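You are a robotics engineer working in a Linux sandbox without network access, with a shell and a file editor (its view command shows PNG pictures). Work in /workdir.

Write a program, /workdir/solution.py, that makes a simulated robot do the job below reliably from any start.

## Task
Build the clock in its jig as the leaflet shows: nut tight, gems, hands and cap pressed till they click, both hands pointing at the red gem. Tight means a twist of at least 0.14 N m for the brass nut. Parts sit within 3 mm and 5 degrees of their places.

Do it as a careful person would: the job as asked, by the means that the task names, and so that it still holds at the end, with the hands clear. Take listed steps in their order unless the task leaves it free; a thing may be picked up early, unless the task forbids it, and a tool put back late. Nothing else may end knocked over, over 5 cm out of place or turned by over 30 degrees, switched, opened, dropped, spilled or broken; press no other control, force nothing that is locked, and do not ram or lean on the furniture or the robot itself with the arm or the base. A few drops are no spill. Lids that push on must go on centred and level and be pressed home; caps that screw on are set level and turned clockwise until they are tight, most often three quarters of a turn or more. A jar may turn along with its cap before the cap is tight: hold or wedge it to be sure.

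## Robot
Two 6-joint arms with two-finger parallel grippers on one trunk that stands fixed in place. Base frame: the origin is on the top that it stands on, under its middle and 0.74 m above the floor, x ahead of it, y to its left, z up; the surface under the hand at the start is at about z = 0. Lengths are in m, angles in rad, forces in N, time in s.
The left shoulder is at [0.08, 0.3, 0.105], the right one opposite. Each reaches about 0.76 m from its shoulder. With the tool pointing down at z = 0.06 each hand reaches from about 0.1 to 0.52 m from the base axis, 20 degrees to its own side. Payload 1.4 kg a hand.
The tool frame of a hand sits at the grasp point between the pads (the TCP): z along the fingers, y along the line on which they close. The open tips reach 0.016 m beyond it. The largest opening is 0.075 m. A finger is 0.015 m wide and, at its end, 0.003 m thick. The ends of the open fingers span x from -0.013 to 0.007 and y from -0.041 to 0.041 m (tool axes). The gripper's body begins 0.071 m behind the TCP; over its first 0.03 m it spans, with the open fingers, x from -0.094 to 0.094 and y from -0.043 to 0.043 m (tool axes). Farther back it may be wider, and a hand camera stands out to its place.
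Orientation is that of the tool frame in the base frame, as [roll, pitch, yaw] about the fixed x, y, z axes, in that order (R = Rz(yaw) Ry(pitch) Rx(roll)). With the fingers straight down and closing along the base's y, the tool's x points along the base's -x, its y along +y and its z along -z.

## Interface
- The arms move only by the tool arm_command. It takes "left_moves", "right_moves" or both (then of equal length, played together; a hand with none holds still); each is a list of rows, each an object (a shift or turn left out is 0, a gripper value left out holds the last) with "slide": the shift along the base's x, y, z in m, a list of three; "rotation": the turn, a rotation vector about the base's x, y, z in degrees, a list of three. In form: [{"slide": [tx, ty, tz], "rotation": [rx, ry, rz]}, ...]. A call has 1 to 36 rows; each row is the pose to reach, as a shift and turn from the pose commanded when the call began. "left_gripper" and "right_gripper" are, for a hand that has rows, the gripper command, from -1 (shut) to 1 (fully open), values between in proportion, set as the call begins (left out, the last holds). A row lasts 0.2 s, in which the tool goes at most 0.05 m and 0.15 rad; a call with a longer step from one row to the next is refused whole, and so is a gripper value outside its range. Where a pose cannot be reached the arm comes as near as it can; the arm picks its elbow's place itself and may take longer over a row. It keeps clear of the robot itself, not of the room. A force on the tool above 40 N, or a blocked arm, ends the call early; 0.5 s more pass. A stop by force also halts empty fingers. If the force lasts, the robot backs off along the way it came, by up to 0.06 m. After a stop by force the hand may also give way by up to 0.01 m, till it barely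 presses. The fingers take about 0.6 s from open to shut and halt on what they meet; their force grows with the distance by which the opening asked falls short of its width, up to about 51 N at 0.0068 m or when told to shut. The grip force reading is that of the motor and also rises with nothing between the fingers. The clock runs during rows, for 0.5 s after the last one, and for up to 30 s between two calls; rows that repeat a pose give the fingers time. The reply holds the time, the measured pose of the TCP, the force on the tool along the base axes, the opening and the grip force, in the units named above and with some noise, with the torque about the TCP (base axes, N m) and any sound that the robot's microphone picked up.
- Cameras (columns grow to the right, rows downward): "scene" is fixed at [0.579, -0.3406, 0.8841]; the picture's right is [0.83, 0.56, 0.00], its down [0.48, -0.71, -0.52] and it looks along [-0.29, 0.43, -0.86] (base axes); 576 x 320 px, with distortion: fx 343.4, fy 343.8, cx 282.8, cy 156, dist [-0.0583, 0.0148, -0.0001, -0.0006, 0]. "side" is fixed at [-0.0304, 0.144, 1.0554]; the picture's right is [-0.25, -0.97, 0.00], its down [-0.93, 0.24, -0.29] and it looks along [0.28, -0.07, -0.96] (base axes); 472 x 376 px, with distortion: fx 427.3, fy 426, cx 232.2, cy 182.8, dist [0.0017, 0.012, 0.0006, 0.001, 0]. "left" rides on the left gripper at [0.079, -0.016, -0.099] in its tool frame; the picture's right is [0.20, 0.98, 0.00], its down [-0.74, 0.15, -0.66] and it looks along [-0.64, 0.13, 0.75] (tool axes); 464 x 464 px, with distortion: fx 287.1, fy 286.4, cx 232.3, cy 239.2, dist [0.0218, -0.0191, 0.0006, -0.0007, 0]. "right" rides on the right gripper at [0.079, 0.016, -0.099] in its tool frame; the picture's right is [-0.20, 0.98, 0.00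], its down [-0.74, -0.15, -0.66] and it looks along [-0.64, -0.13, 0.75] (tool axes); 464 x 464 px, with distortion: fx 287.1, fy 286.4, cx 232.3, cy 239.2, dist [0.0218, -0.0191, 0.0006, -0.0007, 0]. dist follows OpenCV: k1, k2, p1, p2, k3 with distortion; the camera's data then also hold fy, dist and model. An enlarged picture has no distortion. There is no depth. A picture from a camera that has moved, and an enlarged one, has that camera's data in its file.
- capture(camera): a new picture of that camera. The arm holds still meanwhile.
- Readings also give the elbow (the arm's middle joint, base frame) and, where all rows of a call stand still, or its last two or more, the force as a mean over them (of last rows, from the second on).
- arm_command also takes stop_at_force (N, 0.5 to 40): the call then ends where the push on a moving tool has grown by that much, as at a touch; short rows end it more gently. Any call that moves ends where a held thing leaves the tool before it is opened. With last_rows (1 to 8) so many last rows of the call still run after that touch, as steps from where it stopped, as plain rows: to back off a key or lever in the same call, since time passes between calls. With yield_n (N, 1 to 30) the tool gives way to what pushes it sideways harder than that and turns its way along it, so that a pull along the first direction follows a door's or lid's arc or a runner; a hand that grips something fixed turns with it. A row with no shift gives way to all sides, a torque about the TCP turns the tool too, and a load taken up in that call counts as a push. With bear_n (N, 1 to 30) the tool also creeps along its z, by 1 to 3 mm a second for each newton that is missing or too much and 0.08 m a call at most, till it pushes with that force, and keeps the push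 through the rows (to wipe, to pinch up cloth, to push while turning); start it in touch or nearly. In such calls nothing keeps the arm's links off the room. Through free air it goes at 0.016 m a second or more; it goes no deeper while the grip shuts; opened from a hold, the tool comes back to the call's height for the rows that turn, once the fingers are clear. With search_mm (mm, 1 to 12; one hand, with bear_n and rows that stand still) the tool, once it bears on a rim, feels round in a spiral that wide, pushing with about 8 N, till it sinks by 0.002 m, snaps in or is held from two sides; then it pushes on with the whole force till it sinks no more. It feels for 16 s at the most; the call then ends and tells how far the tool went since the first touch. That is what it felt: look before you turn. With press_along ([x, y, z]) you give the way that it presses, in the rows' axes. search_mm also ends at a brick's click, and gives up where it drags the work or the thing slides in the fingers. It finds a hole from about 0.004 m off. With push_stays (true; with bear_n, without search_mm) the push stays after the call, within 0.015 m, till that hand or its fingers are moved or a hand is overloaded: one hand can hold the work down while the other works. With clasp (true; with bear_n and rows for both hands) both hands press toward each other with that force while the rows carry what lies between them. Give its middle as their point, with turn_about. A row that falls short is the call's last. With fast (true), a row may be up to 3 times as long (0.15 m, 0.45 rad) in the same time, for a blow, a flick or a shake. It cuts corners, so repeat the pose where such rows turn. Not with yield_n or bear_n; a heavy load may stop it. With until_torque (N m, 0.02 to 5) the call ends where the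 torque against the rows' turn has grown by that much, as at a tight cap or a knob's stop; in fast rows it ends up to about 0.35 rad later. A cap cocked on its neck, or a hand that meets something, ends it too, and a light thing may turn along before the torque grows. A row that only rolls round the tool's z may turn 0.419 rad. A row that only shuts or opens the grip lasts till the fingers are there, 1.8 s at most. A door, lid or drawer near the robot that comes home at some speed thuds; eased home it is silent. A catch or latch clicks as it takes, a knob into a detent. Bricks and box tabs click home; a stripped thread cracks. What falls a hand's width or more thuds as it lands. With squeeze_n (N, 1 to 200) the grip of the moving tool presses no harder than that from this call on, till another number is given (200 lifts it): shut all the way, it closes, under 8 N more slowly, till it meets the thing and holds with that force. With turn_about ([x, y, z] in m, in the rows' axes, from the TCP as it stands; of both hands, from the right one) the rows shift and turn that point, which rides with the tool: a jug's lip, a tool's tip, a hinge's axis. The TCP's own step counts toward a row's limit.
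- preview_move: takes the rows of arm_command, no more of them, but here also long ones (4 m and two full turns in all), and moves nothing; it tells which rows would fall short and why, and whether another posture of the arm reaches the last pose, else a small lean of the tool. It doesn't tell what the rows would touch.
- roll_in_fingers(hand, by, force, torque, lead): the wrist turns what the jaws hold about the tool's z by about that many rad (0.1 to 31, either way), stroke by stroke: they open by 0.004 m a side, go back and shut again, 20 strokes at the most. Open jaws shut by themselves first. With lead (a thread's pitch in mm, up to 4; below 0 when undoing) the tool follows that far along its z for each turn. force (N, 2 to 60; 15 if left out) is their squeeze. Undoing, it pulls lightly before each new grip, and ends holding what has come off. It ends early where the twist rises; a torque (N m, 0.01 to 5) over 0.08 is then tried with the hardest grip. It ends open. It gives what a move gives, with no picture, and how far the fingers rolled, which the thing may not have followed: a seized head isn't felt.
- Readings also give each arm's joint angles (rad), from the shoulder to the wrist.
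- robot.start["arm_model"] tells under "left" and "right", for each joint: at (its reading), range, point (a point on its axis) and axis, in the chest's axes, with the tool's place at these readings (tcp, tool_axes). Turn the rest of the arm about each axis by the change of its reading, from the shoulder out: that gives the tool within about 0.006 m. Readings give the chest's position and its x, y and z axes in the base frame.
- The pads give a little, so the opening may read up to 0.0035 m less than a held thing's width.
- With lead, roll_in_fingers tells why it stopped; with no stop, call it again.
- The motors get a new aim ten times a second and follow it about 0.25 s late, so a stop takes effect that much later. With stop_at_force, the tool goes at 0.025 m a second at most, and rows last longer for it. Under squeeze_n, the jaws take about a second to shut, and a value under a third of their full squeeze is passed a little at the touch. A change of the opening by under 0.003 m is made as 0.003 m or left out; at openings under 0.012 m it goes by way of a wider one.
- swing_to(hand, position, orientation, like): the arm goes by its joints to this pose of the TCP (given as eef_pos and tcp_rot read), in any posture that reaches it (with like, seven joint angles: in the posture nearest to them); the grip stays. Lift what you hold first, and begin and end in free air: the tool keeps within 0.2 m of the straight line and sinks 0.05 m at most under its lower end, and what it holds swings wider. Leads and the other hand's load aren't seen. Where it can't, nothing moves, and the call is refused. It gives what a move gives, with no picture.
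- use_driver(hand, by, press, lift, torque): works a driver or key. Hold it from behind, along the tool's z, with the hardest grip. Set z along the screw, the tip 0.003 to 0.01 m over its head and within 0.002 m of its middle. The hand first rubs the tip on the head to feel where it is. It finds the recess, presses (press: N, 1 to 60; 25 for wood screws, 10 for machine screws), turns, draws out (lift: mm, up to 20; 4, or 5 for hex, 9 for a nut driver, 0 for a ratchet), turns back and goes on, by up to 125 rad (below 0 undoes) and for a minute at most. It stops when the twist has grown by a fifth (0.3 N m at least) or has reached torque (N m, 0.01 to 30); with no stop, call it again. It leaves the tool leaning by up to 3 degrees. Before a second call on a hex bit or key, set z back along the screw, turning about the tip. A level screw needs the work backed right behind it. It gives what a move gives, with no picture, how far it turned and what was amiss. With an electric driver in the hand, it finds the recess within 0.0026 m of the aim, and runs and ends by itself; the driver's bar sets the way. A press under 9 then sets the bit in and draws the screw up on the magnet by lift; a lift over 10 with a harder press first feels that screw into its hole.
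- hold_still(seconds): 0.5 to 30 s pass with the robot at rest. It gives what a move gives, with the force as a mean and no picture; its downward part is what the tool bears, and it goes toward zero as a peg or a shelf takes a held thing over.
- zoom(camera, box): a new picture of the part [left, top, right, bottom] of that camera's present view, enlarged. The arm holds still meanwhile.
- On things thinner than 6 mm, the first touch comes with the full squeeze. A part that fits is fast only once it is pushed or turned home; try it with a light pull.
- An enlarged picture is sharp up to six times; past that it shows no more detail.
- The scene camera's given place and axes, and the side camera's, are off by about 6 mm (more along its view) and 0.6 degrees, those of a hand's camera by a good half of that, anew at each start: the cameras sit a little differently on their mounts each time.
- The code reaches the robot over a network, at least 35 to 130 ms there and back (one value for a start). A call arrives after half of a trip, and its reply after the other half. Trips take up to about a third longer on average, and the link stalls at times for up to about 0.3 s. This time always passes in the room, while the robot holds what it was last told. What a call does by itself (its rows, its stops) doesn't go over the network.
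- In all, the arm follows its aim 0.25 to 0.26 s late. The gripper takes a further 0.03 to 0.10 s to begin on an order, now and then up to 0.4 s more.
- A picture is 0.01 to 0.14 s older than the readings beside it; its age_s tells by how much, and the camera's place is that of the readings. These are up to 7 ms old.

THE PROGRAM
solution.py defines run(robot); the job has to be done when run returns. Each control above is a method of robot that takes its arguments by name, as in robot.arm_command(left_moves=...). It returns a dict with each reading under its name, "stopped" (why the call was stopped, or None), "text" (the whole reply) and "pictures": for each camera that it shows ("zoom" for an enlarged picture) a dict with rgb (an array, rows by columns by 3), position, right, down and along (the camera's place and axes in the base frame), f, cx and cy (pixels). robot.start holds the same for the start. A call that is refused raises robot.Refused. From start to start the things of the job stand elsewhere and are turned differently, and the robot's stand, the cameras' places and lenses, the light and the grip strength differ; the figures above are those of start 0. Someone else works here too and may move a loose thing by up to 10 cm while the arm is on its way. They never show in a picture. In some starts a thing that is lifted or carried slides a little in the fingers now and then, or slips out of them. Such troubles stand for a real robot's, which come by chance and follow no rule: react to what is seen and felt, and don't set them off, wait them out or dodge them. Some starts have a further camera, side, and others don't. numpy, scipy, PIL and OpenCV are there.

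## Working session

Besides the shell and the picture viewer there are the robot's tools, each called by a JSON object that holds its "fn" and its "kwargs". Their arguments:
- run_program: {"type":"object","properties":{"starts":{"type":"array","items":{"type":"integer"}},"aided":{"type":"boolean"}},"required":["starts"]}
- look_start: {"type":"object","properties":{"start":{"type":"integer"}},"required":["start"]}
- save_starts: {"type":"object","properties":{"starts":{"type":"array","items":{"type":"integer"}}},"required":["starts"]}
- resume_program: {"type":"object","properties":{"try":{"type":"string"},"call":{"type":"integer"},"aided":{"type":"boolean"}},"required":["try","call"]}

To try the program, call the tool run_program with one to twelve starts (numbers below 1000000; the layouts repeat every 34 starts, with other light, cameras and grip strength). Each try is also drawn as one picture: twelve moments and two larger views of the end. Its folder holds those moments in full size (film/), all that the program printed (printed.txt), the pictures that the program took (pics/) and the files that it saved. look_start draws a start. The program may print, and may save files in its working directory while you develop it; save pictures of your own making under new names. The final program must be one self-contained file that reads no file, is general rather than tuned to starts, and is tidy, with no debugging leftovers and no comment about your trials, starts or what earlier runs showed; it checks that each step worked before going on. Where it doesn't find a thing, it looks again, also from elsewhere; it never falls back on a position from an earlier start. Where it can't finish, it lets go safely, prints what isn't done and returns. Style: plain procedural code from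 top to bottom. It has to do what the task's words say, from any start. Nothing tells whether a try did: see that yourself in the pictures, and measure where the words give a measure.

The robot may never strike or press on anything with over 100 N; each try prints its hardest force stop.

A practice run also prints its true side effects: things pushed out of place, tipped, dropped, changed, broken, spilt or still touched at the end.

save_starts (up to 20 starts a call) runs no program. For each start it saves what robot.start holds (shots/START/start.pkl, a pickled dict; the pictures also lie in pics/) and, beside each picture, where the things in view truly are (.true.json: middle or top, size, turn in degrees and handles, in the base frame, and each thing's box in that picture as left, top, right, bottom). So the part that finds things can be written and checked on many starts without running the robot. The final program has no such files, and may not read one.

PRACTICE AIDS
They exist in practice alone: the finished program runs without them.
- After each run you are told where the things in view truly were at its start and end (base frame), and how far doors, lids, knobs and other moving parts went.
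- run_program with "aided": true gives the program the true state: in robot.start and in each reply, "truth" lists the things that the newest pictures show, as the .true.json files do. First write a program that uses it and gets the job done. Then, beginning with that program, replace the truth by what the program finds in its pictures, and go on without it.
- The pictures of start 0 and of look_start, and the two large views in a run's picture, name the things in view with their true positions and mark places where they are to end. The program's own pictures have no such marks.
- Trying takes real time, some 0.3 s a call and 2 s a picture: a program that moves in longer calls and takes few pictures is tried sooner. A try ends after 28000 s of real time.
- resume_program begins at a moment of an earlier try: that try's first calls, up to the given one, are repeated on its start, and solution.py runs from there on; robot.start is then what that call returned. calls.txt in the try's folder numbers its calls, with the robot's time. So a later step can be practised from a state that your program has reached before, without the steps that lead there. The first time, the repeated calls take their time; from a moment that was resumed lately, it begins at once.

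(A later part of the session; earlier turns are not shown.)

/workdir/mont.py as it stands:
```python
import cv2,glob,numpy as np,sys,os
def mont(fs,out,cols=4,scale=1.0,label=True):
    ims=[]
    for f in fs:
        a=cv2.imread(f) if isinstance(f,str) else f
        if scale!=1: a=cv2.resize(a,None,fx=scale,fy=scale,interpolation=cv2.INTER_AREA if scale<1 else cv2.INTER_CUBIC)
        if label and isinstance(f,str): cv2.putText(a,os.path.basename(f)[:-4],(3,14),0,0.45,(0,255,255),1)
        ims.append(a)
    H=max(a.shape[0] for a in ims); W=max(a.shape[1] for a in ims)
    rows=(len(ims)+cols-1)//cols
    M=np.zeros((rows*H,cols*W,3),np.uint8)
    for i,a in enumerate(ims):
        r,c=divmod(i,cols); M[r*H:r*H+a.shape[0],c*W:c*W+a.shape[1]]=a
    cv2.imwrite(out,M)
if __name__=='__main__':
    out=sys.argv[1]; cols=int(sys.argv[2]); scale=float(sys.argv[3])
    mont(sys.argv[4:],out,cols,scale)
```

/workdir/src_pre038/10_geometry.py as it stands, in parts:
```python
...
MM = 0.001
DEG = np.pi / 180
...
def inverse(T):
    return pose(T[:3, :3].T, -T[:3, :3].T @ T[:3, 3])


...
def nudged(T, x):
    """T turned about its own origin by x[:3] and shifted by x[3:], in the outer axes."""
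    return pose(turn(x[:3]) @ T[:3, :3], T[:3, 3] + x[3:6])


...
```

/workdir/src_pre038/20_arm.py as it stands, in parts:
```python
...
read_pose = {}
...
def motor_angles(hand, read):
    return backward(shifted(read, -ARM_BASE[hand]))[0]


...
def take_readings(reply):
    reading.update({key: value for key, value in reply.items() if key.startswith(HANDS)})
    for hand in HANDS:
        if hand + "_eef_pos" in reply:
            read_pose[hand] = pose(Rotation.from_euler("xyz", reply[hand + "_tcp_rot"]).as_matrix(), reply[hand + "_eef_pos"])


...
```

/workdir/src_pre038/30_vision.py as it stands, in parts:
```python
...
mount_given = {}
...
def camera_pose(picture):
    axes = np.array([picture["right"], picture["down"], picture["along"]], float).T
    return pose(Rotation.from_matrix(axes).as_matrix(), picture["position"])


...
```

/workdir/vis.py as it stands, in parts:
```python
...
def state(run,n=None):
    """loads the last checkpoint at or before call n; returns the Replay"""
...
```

View /workdir/v/a.png

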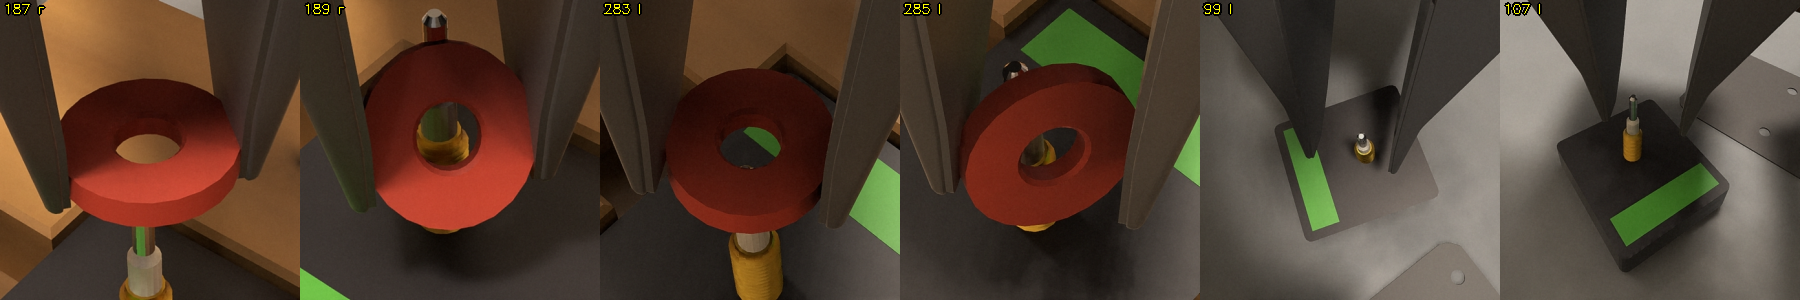

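```bash
cd /workdir && cat > z13.py <<'E'
# z13.py run a b: asked vs done per call in joint space (mrad), incl. creep seen at pictures
from vis import *
R=state(sys.argv[1],int(sys.argv[2])); a,b=int(sys.argv[2]),int(sys.argv[3])
for c in R.calls[:a-1]:
    if isinstance(c[2],dict): take_readings(c[2])
for n in range(a,b+1):
    c=R.calls[n-1]
    if not isinstance(c[2],dict): continue
    if c[0]=='arm_command':
        h='left' if 'left_moves' in c[1] else 'right'; P=read_pose[h].copy(); row=c[1][h+'_moves'][-1]
        A=nudged(P,np.r_[np.array(row['rotation'])*DEG,row['slide']]); take_readings(c[2]); Q=read_pose[h]
        q=lambda T: motor_angles(h,T)*1e3
        print(n,h[0],len(c[1][h+'_moves']),'ask',((A-P)[:3,3]/MM).round(1),'err',((Q-A)[:3,3]/MM).round(1),'| q ask',(q(A)-q(P))[:4].round(0),'err',(q(Q)-q(A))[:4].round(0),'t',c[2]['clock'])
    elif 'camera' in c[1]:
        h=c[1]['camera']; P=read_pose[h].copy(); read_pose[h]=camera_pose(list(c[2]['pictures'].values())[0])@inverse(mount_given[h])
        print(n,'      pic creep',((read_pose[h]-P)[:3,3]/MM).round(1),((motor_angles(h,read_pose[h])-motor_angles(h,P))*1e3)[:4].round(0))
E
python3 z13.py 040_start53 176 189; python3 z13.py 040_start53 261 285
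```

```text
176 r 3 ask [ 2.4 -1.2 -3.6] err [ 1.6  0.7 -0.7] | q ask [ -5.  16. -12.   9.] err [-5.  6. -7. -0.] t 387.2
177       pic creep [-1.3 -0.1  0.4] [ 3. -4.  4.  0.]
178       pic creep [ 0. -0. -0.] [-0. -0.  0. -0.]
179 r 3 ask [-0.  -2.8 -4.2] err [ 0.1 -2.4 -3.9] | q ask [ -3. -14.  39. -26.] err [-3. 14. -8. 14.] t 388.6
180 r 3 ask [-0.1  2.4  3.9] err [-0.1 -0.5  0.3] | q ask [  3. -14.   8. -14.] err [ 0. -3.  3. -1.] t 389.7
181       pic creep [-1.  -0.4  0.2] [ 1. -4.  6. -2.]
182       pic creep [0. 0. 0.] [0. 0. 0. 0.]
183 r 3 ask [0.1 1.3 0.4] err [3.4 2.2 3.5] | q ask [ -2.   8. -13.   8.] err [ -0.  -0. -13.  -4.] t 391.1
184 r 3 ask [-3.4 -2.2 -3.5] err [ 1.3 -0.1  0.5] | q ask [ 0.  0. 13.  4.] err [-0.  0. -2. -1.] t 392.3
185 r 3 ask [-1.3  0.1 -0.5] err [ 0.4 -0.6  0.1] | q ask [ 0. -0.  2.  1.] err [-1.  1. -2.  3.] t 393.4
186       pic creep [-0.9 -0.3  0.3] [ 1. -5.  7. -3.]
187       pic creep [-0. -0. -0.] [-0.  0. -0.  0.]
188 r 9 ask [  0.6   1.3 -24.8] err [-3.1 -3.6 -1.7] | q ask [ -1.   3.  94. -97.] err [-1.  8. -8. 26.] t 396.5
189       pic creep [-0.6 -0.3  0.3] [ 0. -3.  4. -1.]
261       pic creep [2.1 0.8 0.1] [ 5.  4. -5.  3.]
262       pic creep [-0.  0. -0.] [-0. -0.  0. -0.]
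263 l 3 ask [ 4.   3.3 -2.2] err [-3.   0.6 -0.7] | q ask [  3. -13.  33. -34.] err [-6.  8. -9. 20.] t 501.9
264 l 3 ask [ 3.  -0.6  0.7] err [-0.3  1.1 -0.6] | q ask [  6.  -8.   9. -20.] err [-1. -4.  9. -5.] t 503.1
265       pic creep [1.9 0.2 0.1] [ 4.  5. -8.  4.]
266       pic creep [0. 0. 0.] [0. 0. 0. 0.]
267 l 3 ask [-1.8 -1.2 -0.6] err [-1.4 -1.2 -0.6] | q ask [ -8. -17.  29. -30.] err [-3.  0.  1. -0.] t 504.5
268 l 3 ask [1.4 1.2 0.6] err [0.  0.9 0.2] | q ask [ 3. -0. -1.  0.] err [ 2. -5.  6. -3.] t 505.6
269       pic creep [1.7 0.4 0.1] [ 4.  3. -5.  2.]
270       pic creep [ 0.2 -0.2  0.2] [ 0.  0. -1. -0.]
271 l 3 ask [-2.4 -1.3 -0.4] err [-1.1 -1.1  0.6] | q ask [-11.  -3.   8.  -6.] err [-3. -0. -2.  3.] t 507.0
272 l 3 ask [ 1.1  1.1 -0.6] err [-1.   0.3 -0.3] | q ask [ 3.  0.  2. -3.] err [-2. -4.  6. -3.] t 508.2
273       pic creep [1.8 0.2 0.3] [ 4.  4. -6.  2.]
274       pic creep [ 0.1  0.2 -0. ] [ 1. -0.  0. -0.]
275 l 3 ask [-1.9 -2.1  0.2] err [-2.2 -0.5 -0.4] | q ask [-7.  5. -9.  7.] err [ -5.  -8.  13. -10.] t 509.5
276 l 3 ask [2.2 0.5 0.4] err [ 1.2 -1.6  1.7] | q ask [  5.   8. -13.  10.] err [-1. -3. -0. -9.] t 510.7
277 l 3 ask [-1.2  1.6 -1.7] err [ 0.2 -0.2  0.9] | q ask [1. 3. 0. 9.] err [-0. -2. -1. -1.] t 511.9
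278       pic creep [1.8 0.7 0.3] [ 4.  4. -6.  4.]
279       pic creep [ 0.  0. -0.] [-0.  0. -0.  0.]
280 l 3 ask [-1.4  0.9 -1.9] err [-1.5 -0.4 -0.6] | q ask [-2. -1.  8. -2.] err [-4. -2.  4. -2.] t 513.2
281 l 3 ask [1.5 0.4 0.6] err [-0.8  0.3 -0.3] | q ask [ 4.  2. -4.  2.] err [-1. -0.  1.  2.] t 514.4
282       pic creep [1.9 1.1 0.1] [ 6.  2. -4.  3.]
283       pic creep [ 0.  -0.1 -0. ] [-0.  0. -0.  0.]
284 l 8 ask [ -0.5  -1.4 -23.6] err [-1.7  2.6  2.1] | q ask [  0.   5.  86. -99.] err [-6. -1. -5. 19.] t 516.8
285       pic creep [2.1 0.4 0.2] [ 5.  4. -7.  3.]
```

```bash
cd /workdir && ls && wc -l src/* && cat mk.sh none.py
```

```text
__pycache__
a1.py
a2.py
a3.py
a4.py
a5.py
a6.py
a7.py
a8.py
blob.py
c1.py
c2.py
cam0.py
cl
cov.py
d.pkl
d1.py
d2.py
dev.py
e1.py
e2.py
e3.py
e4.py
e5.py
ed.py
exp.py
exp1.py
f1.py
f2.py
f3.py
f4.py
f5.py
f6.py
f7.py
g1.py
g2.py
g3.py
g4.py
g5.py
g6.py
guard.py
h1.py
h2.py
i1.py
i10.py
i2.py
i3.py
i4.py
i5.py
i6.py
i7.py
i8.py
i9.py
ids.pkl
j1.py
j2.py
k1.py
k2.py
k3.py
k4.py
k5.py
k6.py
k7.py
k8.py
lf.sh
lg.sh
lib0.py
lint.py
log.txt
m1.py
m2.py
meta.pkl
mk.sh
mont.py
none.py
p1.py
p2.py
p3.py
p4.py
p5.py
p6.py
pics
plot.py
q1.py
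q2.pkl
q2.py
q3.py
q4.npy
q4.py
q5.py
q6.py
q7.py
q8.py
r1.pkl
r1.py
r2.py
r3.py
replay.py
res.py
res1.pkl
res2.pkl
res3.pkl
res4.pkl
runs
s1.py
s2.py
sc.npy
sc.py
sc2.npy
sc2.py
shapefit.py
shots
solution.py
src
src_031
src_033
src_034
src_035
src_old
src_pre038
start0
stats.pkl
t1.py
t2.py
t3.py
t4.py
t5.py
t6.py
t7.py
tab.py
tab2.py
u1.py
u2.py
u3.py
u4.py
u5.py
u6.py
u7.py
v
vis.py
w1.py
w2.py
w3.py
w4.py
w5.py
w6.py
w7.py
x1.py
x10.py
x2.py
x3.py
x4.py
x5.py
x6.py
x7.py
x8.py
x9.py
y1.py
y2.py
y3.py
y4.py
y5.py
z1.py
z10.py
z11.py
z12.py
z13.py
z2.py
z3.py
z4.py
z5.py
z6.py
z7.py
z8.py
z9.py
    90 src/10_geometry.py
    40 src/15_shapes.py
    46 src/16_parts.py
   137 src/20_arm.py
   305 src/30_vision.py
    72 src/35_table.py
   141 src/37_moving.py
   110 src/40_survey.py
   230 src/45_small.py
    87 src/50_search.py
   187 src/60_plan.py
   263 src/70_handle.py
   306 src/72_install.py
   176 src/75_dial.py
    55 src/80_nut.py
    69 src/90_job.py
  2314 total
#!/bin/bash
# mk.sh [experiment]: concatenates the sources into solution.py
cd /workdir
if [ -n "$1" ]; then cat src/*.py dev.py "$@" > solution.py; else cat src/*.py > solution.py; fi
python3 -m py_compile solution.py
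LIMIT=5200
```

```bash
cd /workdir && cat src/10_geometry* src/16_parts* src/20_arm*
```

```text
"""Builds the sunflower clock of the leaflet with two arms and the cameras on their hands."""
from types import SimpleNamespace as Record

import cv2
import numpy as np
from scipy.optimize import least_squares
from scipy.spatial import ConvexHull
from scipy.spatial.transform import Rotation

MM = 0.001
DEG = np.pi / 180
UP = np.array([0.0, 0.0, 1.0])
HANDS = ("left", "right")


class Trouble(Exception):
    """A step did not work."""


# ---------------------------------------------------------------- poses (4 x 4 matrices)

def unit(v):
    return v / np.maximum(np.linalg.norm(v, axis=-1, keepdims=True), 1e-12)


def wrap(angle):
    return (angle + np.pi) % (2 * np.pi) - np.pi


def pose(rotation=None, position=(0, 0, 0)):
    T = np.eye(4)
    if rotation is not None:
        T[:3, :3] = rotation
    T[:3, 3] = position
    return T


def turn(vector):
    return cv2.Rodrigues(np.asarray(vector, float))[0]


def turn_of(rotation):
    return Rotation.from_matrix(rotation).as_rotvec()


def turn_onto(a, b):
    """The smallest rotation that takes direction a to direction b."""
    axis = np.cross(a, b)
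    return turn(unit(axis) * np.arctan2(np.linalg.norm(axis), np.dot(a, b)))


def level(position, yaw=0.0):
    return pose(turn(UP * yaw), position)


def yaw_of(T):
    return np.arctan2(T[1, 0], T[0, 0])


def tilt_of(T):
    return np.arccos(np.clip(T[2, 2], -1, 1))


def inverse(T):
    return pose(T[:3, :3].T, -T[:3, :3].T @ T[:3, 3])


def placed(T, points):
    return np.asarray(points, float) @ T[:3, :3].T + T[:3, 3]


def shifted(T, shift):
    return pose(T[:3, :3], T[:3, 3] + shift)


def nudged(T, x):
    """T turned about its own origin by x[:3] and shifted by x[3:], in the outer axes."""
    return pose(turn(x[:3]) @ T[:3, :3], T[:3, 3] + x[3:6])


def difference(A, B):
    """The turn and shift that take B to A."""
    return np.r_[turn_of(A[:3, :3] @ B[:3, :3].T), A[:3, 3] - B[:3, 3]]


def circle(radius, z=0.0, count=24):
    a = np.arange(count) * 2 * np.pi / count
    return np.c_[radius * np.cos(a), radius * np.sin(a), np.full(count, z)]



def gripper_shape(gap):
    """The two finger tips, the two finger roots and the body, in the tool frame."""
    def section(z, x0, x1, y0, y1):
        return [(x, gap / 2 / MM + y, z) for x in (x0, x1) for y in (y0, y1)]
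    knee = section(-11.3, -28, 7, 0.65, 7.7)
    parts = (section(16, -6, 6.5, 0, 3) + knee, knee + section(-58, 7.5, 7.6, 3.9, 27) + section(-35, -53.6, -53, 3.4, 13) + section(-58, -53.6, -53, 3.4, 13))
    return [solid("black", np.array(part) * [1, side, 1]) for part in parts for side in (1, -1)] + [prism(None, oblong(-94, 8, -72, 72), -100, -56)]


def gem_shape(colour):
    return [lathe("brass", (1.3, -4), (2.5, -2), (2.4, 0)), lathe("brass", (7.4, 0), (8, 0.6), (8, 8)),
            lathe(colour, (7.5, 8), (6.5, 10.7), (4, 13.2))]


def hand_shape(colour, bore, *half_blade):
    return [lathe(colour, (7, 0), (7, 8)), prism(colour, [*half_blade, *[(x, -y) for x, y in half_blade]], 1.3, 3.2), spot(None, bore, 8)]


BASE_TOP, TRAY_TOP, BOARD_TOP, POST_TOP, PEDESTAL_TOP = np.array([40, 12, 8, 18, 30]) * MM
GEM_RING, PEG_RADIUS, DIAL_RADIUS = np.array([76, 50, 95]) * MM
TRAY_HOLES = [(x, y, 12) for x in (-40, 0, 40) for y in (-60, -20, 20, 60)]
HALF_POCKET = [(24.5, 27.5), (8, 27.5), (8, 47.7), (-20, 47.7), (-20, 27.5), (-36.6, 27.5)]

SHAPES = {
    "base": [prism("pine", oblong(-94, 94, -94, 94), 4, 14), prism("oak", oblong(-75, 75, -75, 75, 12), 14, 39.3),
             mark(None, oblong(-75, 75, -75, 75, 12), 40), mark(None, HALF_POCKET + [(x, -y) for x, y in HALF_POCKET[::-1]], 39.5),
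             lathe("brass", (2.2, 40), (2.2, 43), (1.2, 44.5), at=(50, 0)),
             *[prism(None, oblong(76, 91.6, -38, 38) @ turn(UP * k * np.pi / 2)[:2, :2], 14, 25) for k in range(4)]],
    "tray": [prism("pine", oblong(-60, 60, -80, 80, 4), 0, 12), *[spot(None, 2.8, z, (x, y)) for x, y, z in TRAY_HOLES]],
    "board": [prism("pine", oblong(-56, 56, -111, 111), 0, 8)],
    "movement": [prism(None, oblong(-36, 24, -27, 27, 2.6), 0, 16), mark("label", oblong(-32.2, -20, -23.1, 23.1), 16.1),
                 lathe("brass", (4, 16), (4, 33), (3, 34)), lathe("steel", (2.5, 34), (2.5, 41.3), (1.8, 42)), lathe("steel", (1.25, 42), (1.25, 54.5))],
    "dial": [lathe(None, (95, 0), (95, 3.8)), mosaic("white", lambda r, a: r < 87.3, 4), mosaic("navy", lambda r, a: r < 64.4, 4),
             mosaic("yellow", lambda r, a: r < 47 + 10.5 * np.abs(np.sin(6 * a)) ** 1.5, 4),
             mosaic("orange", lambda r, a: r < 29.75 + 11.25 * np.abs(np.cos(6 * a)) ** 0.7, 4), mosaic("brown", lambda r, a: r < 19.4, 4)],
    "rubber washer": [lathe("rubber", (12, 0), (12, 4)), spot(None, 4.6, 4)],
    "steel washer": [lathe(None, (11.1, 0), (11.1, 1.8)), spot("steel", 11.1, 2), spot(None, 4.85, 2)],
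    "nut": [lathe("brass", (10.3, 0), (10.9, 0.6), (10.9, 7.4), (10.3, 8)), spot(None, 4.85, 8)],
    "hour hand": hand_shape("black", 3.4, (6, 2.6), (27.7, 5.7), (42.5, 0.1)),
    "minute hand": hand_shape("pale", 1.3, (6, 2.6), (41, 4), (62.5, 0.1)),
    "cap": [lathe("brass", (6.4, 0), (6.4, 8)), spot(None, 6.4, 8), lathe("purple", (5.8, 8), (5, 10.2), (3.1, 12.3))],
    **{colour + " gem": gem_shape(colour) for colour in ("red", "blue", "green", "pink")},
    "gem": gem_shape("jewel"),
    "pedestal": [lathe(None, (46, 0), (46, 30))],
}


# ---------------------------------------------------------------- the arms

ARM_BASE = {"left": np.array([0.06, 0.3, 0.0]), "right": np.array([0.06, -0.3, 0.0])}
SHOULDER_OUT, SHOULDER_UP = 0.02, 0.105
LINKS, FOREARM_RISE = np.array([0.2640, 0.2522, 0.0740]), 1.8110
WRIST_IN_TOOL = np.array([-0.044, 0.0, -0.1663])
FINGERS_DOWN = np.diag([-1.0, 1.0, -1.0])
JOINT_LOW = np.array([-2.5, -1.536, 0.035, -1.536, -1.536, -2.059])
JOINT_HIGH = np.array([2.5, 2.059, 3.054, 1.536, 1.536, 2.059])
FULL_GAP = 0.075

robot = None
reading = {}
read_pose = {}
arm_error = {hand: np.zeros(12) for hand in HANDS}  # of the six joints, then the turn and shift of the arm's foot
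trim = {hand: 0.0 for hand in HANDS}  # how much higher the tool is than that says, where it stands now
opening = {hand: FULL_GAP for hand in HANDS}
sounds = []


def partner(hand):
    return HANDS[1 - HANDS.index(hand)]


def forward(q):
    """The tool's pose from the arm's foot. q: bearing, shoulder, elbow, wrist pitch, swing, roll."""
    rises = np.array([np.pi / 2 - q[1], FOREARM_RISE - q[1] - q[2], np.pi / 2 - q[1] - q[2] - q[3]])
    out, up = SHOULDER_OUT + LINKS @ np.cos(rises), SHOULDER_UP + LINKS @ np.sin(rises)
    R = turn(UP * q[0]) @ turn([0, q[1] + q[2] + q[3] - np.pi, 0]) @ turn([q[4], 0, 0]) @ turn(UP * q[5]) @ FINGERS_DOWN
    return pose(R, [out * np.cos(q[0]), out * np.sin(q[0]), up] - R @ WRIST_IN_TOOL)


def backward(T):
    """The joint angles for a pose from the arm's foot, and the room left before the elbow is nearly straight."""
    upper, fore, link = LINKS
    wrist = placed(T, WRIST_IN_TOOL)
    bearing = np.arctan2(wrist[1], wrist[0])
    R = turn(-UP * bearing) @ T[:3, :3] @ FINGERS_DOWN
    pitch, swing, roll = np.arctan2(R[0, 2], R[2, 2]), -np.arcsin(np.clip(R[1, 2], -1, 1)), np.arctan2(R[1, 0], R[1, 1])
    out = np.hypot(wrist[0], wrist[1]) - SHOULDER_OUT + link * np.sin(pitch)
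    up = wrist[2] - SHOULDER_UP + link * np.cos(pitch)
    span = np.hypot(out, up)
    at_shoulder = np.arccos(np.clip((upper ** 2 + span ** 2 - fore ** 2) / (2 * upper * span), -1, 1))
    at_wrist = np.arccos(np.clip((fore ** 2 + span ** 2 - upper ** 2) / (2 * fore * span), -1, 1))
    shoulder = np.pi / 2 - np.arctan2(up, out) - at_shoulder
    elbow = FOREARM_RISE - np.pi / 2 + at_shoulder + at_wrist
    stretch = at_shoulder + at_wrist - 0.3 - 10 * max(span - upper - fore, 0)
    return np.array([bearing, shoulder, elbow, pitch + np.pi - shoulder - elbow, swing, roll]), stretch


def foot_of(hand, error):
    return nudged(pose(None, ARM_BASE[hand]), error[6:])


def pose_at(hand, q):
    """Where the tool truly is when the motors stand at q."""
    return shifted(foot_of(hand, arm_error[hand]) @ forward(q + arm_error[hand][:6]), trim[hand] * UP)


def joints_for(hand, T):
    """The motor angles that put the tool at T, and the room left to their limits (below 0: out of reach)."""
    q, stretch = backward(inverse(foot_of(hand, arm_error[hand])) @ shifted(T, -trim[hand] * UP))
    q -= arm_error[hand][:6]
    return q, min(np.min(q - JOINT_LOW), np.min(JOINT_HIGH - q), stretch)


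def motor_angles(hand, read):
    return backward(shifted(read, -ARM_BASE[hand]))[0]


def as_read(hand, T):
    return shifted(forward(joints_for(hand, T)[0]), ARM_BASE[hand])


def take_readings(reply):
    reading.update({key: value for key, value in reply.items() if key.startswith(HANDS)})
    for hand in HANDS:
        if hand + "_eef_pos" in reply:
            read_pose[hand] = pose(Rotation.from_euler("xyz", reply[hand + "_tcp_rot"]).as_matrix(), reply[hand + "_eef_pos"])


def tool(hand):
    return pose_at(hand, motor_angles(hand, read_pose[hand]))


def hand_turn(heading, lean=0.0, side=0.0):
    """Fingers down with the camera looking along heading, then leaned ahead and aside."""
    return turn(UP * heading) @ turn([side, 0, 0]) @ turn([0, -lean, 0]) @ FINGERS_DOWN


def call(control, **arguments):
    try:
        reply = getattr(robot, control)(**arguments)
    except robot.Refused as refusal:
        raise Trouble(f"{control} was refused: {refusal}")
    take_readings(reply)
    sounds.append(str(reply.get("heard")))
    return reply


def as_rows(steps):
    return [{"rotation": (np.asarray(s[:3]) / DEG).tolist(), "slide": np.asarray(s[3:], float).tolist()} for s in steps]


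def command(hand, steps, gap=None, **options):
    """One arm_command. Each step is a turn and a shift from the present pose."""
    if gap is not None:
        opening[hand] = gap
        options[hand + "_gripper"] = float(np.clip(2 * gap / FULL_GAP - 1, -1, 1))
    reply = call("arm_command", **{hand + "_moves": as_rows(steps)}, **options)
    if reply["stopped"] and not options.keys() & {"bear_n", "until_torque", "stop_at_force"}:
        raise Trouble(reply["stopped"])
    return reply


def between(A, B, stride, twist):
    """Poses on the straight way from A to B, A left out."""
    d = difference(B, A)
    count = int(np.ceil(max(np.linalg.norm(d[3:]) / stride, np.linalg.norm(d[:3]) / twist, 1)))
    return [nudged(A, d * (i + 1) / count) for i in range(count)]


def follow(hand, poses, stride=0.04, rest=2, **options):
    """Takes the tool through these true poses."""
    way = [read_pose[hand]]
    for T in poses:
        way += between(way[-1], as_read(hand, T), stride, 0.38 if options.get("fast") else 0.13)
    way += way[-1:] * rest
    for first in range(0, len(way) - 1, 36):
        reply = command(hand, [difference(T, way[first]) for T in way[first + 1:first + 37]], **options)
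        if reply["stopped"]:
            break
    return reply
```

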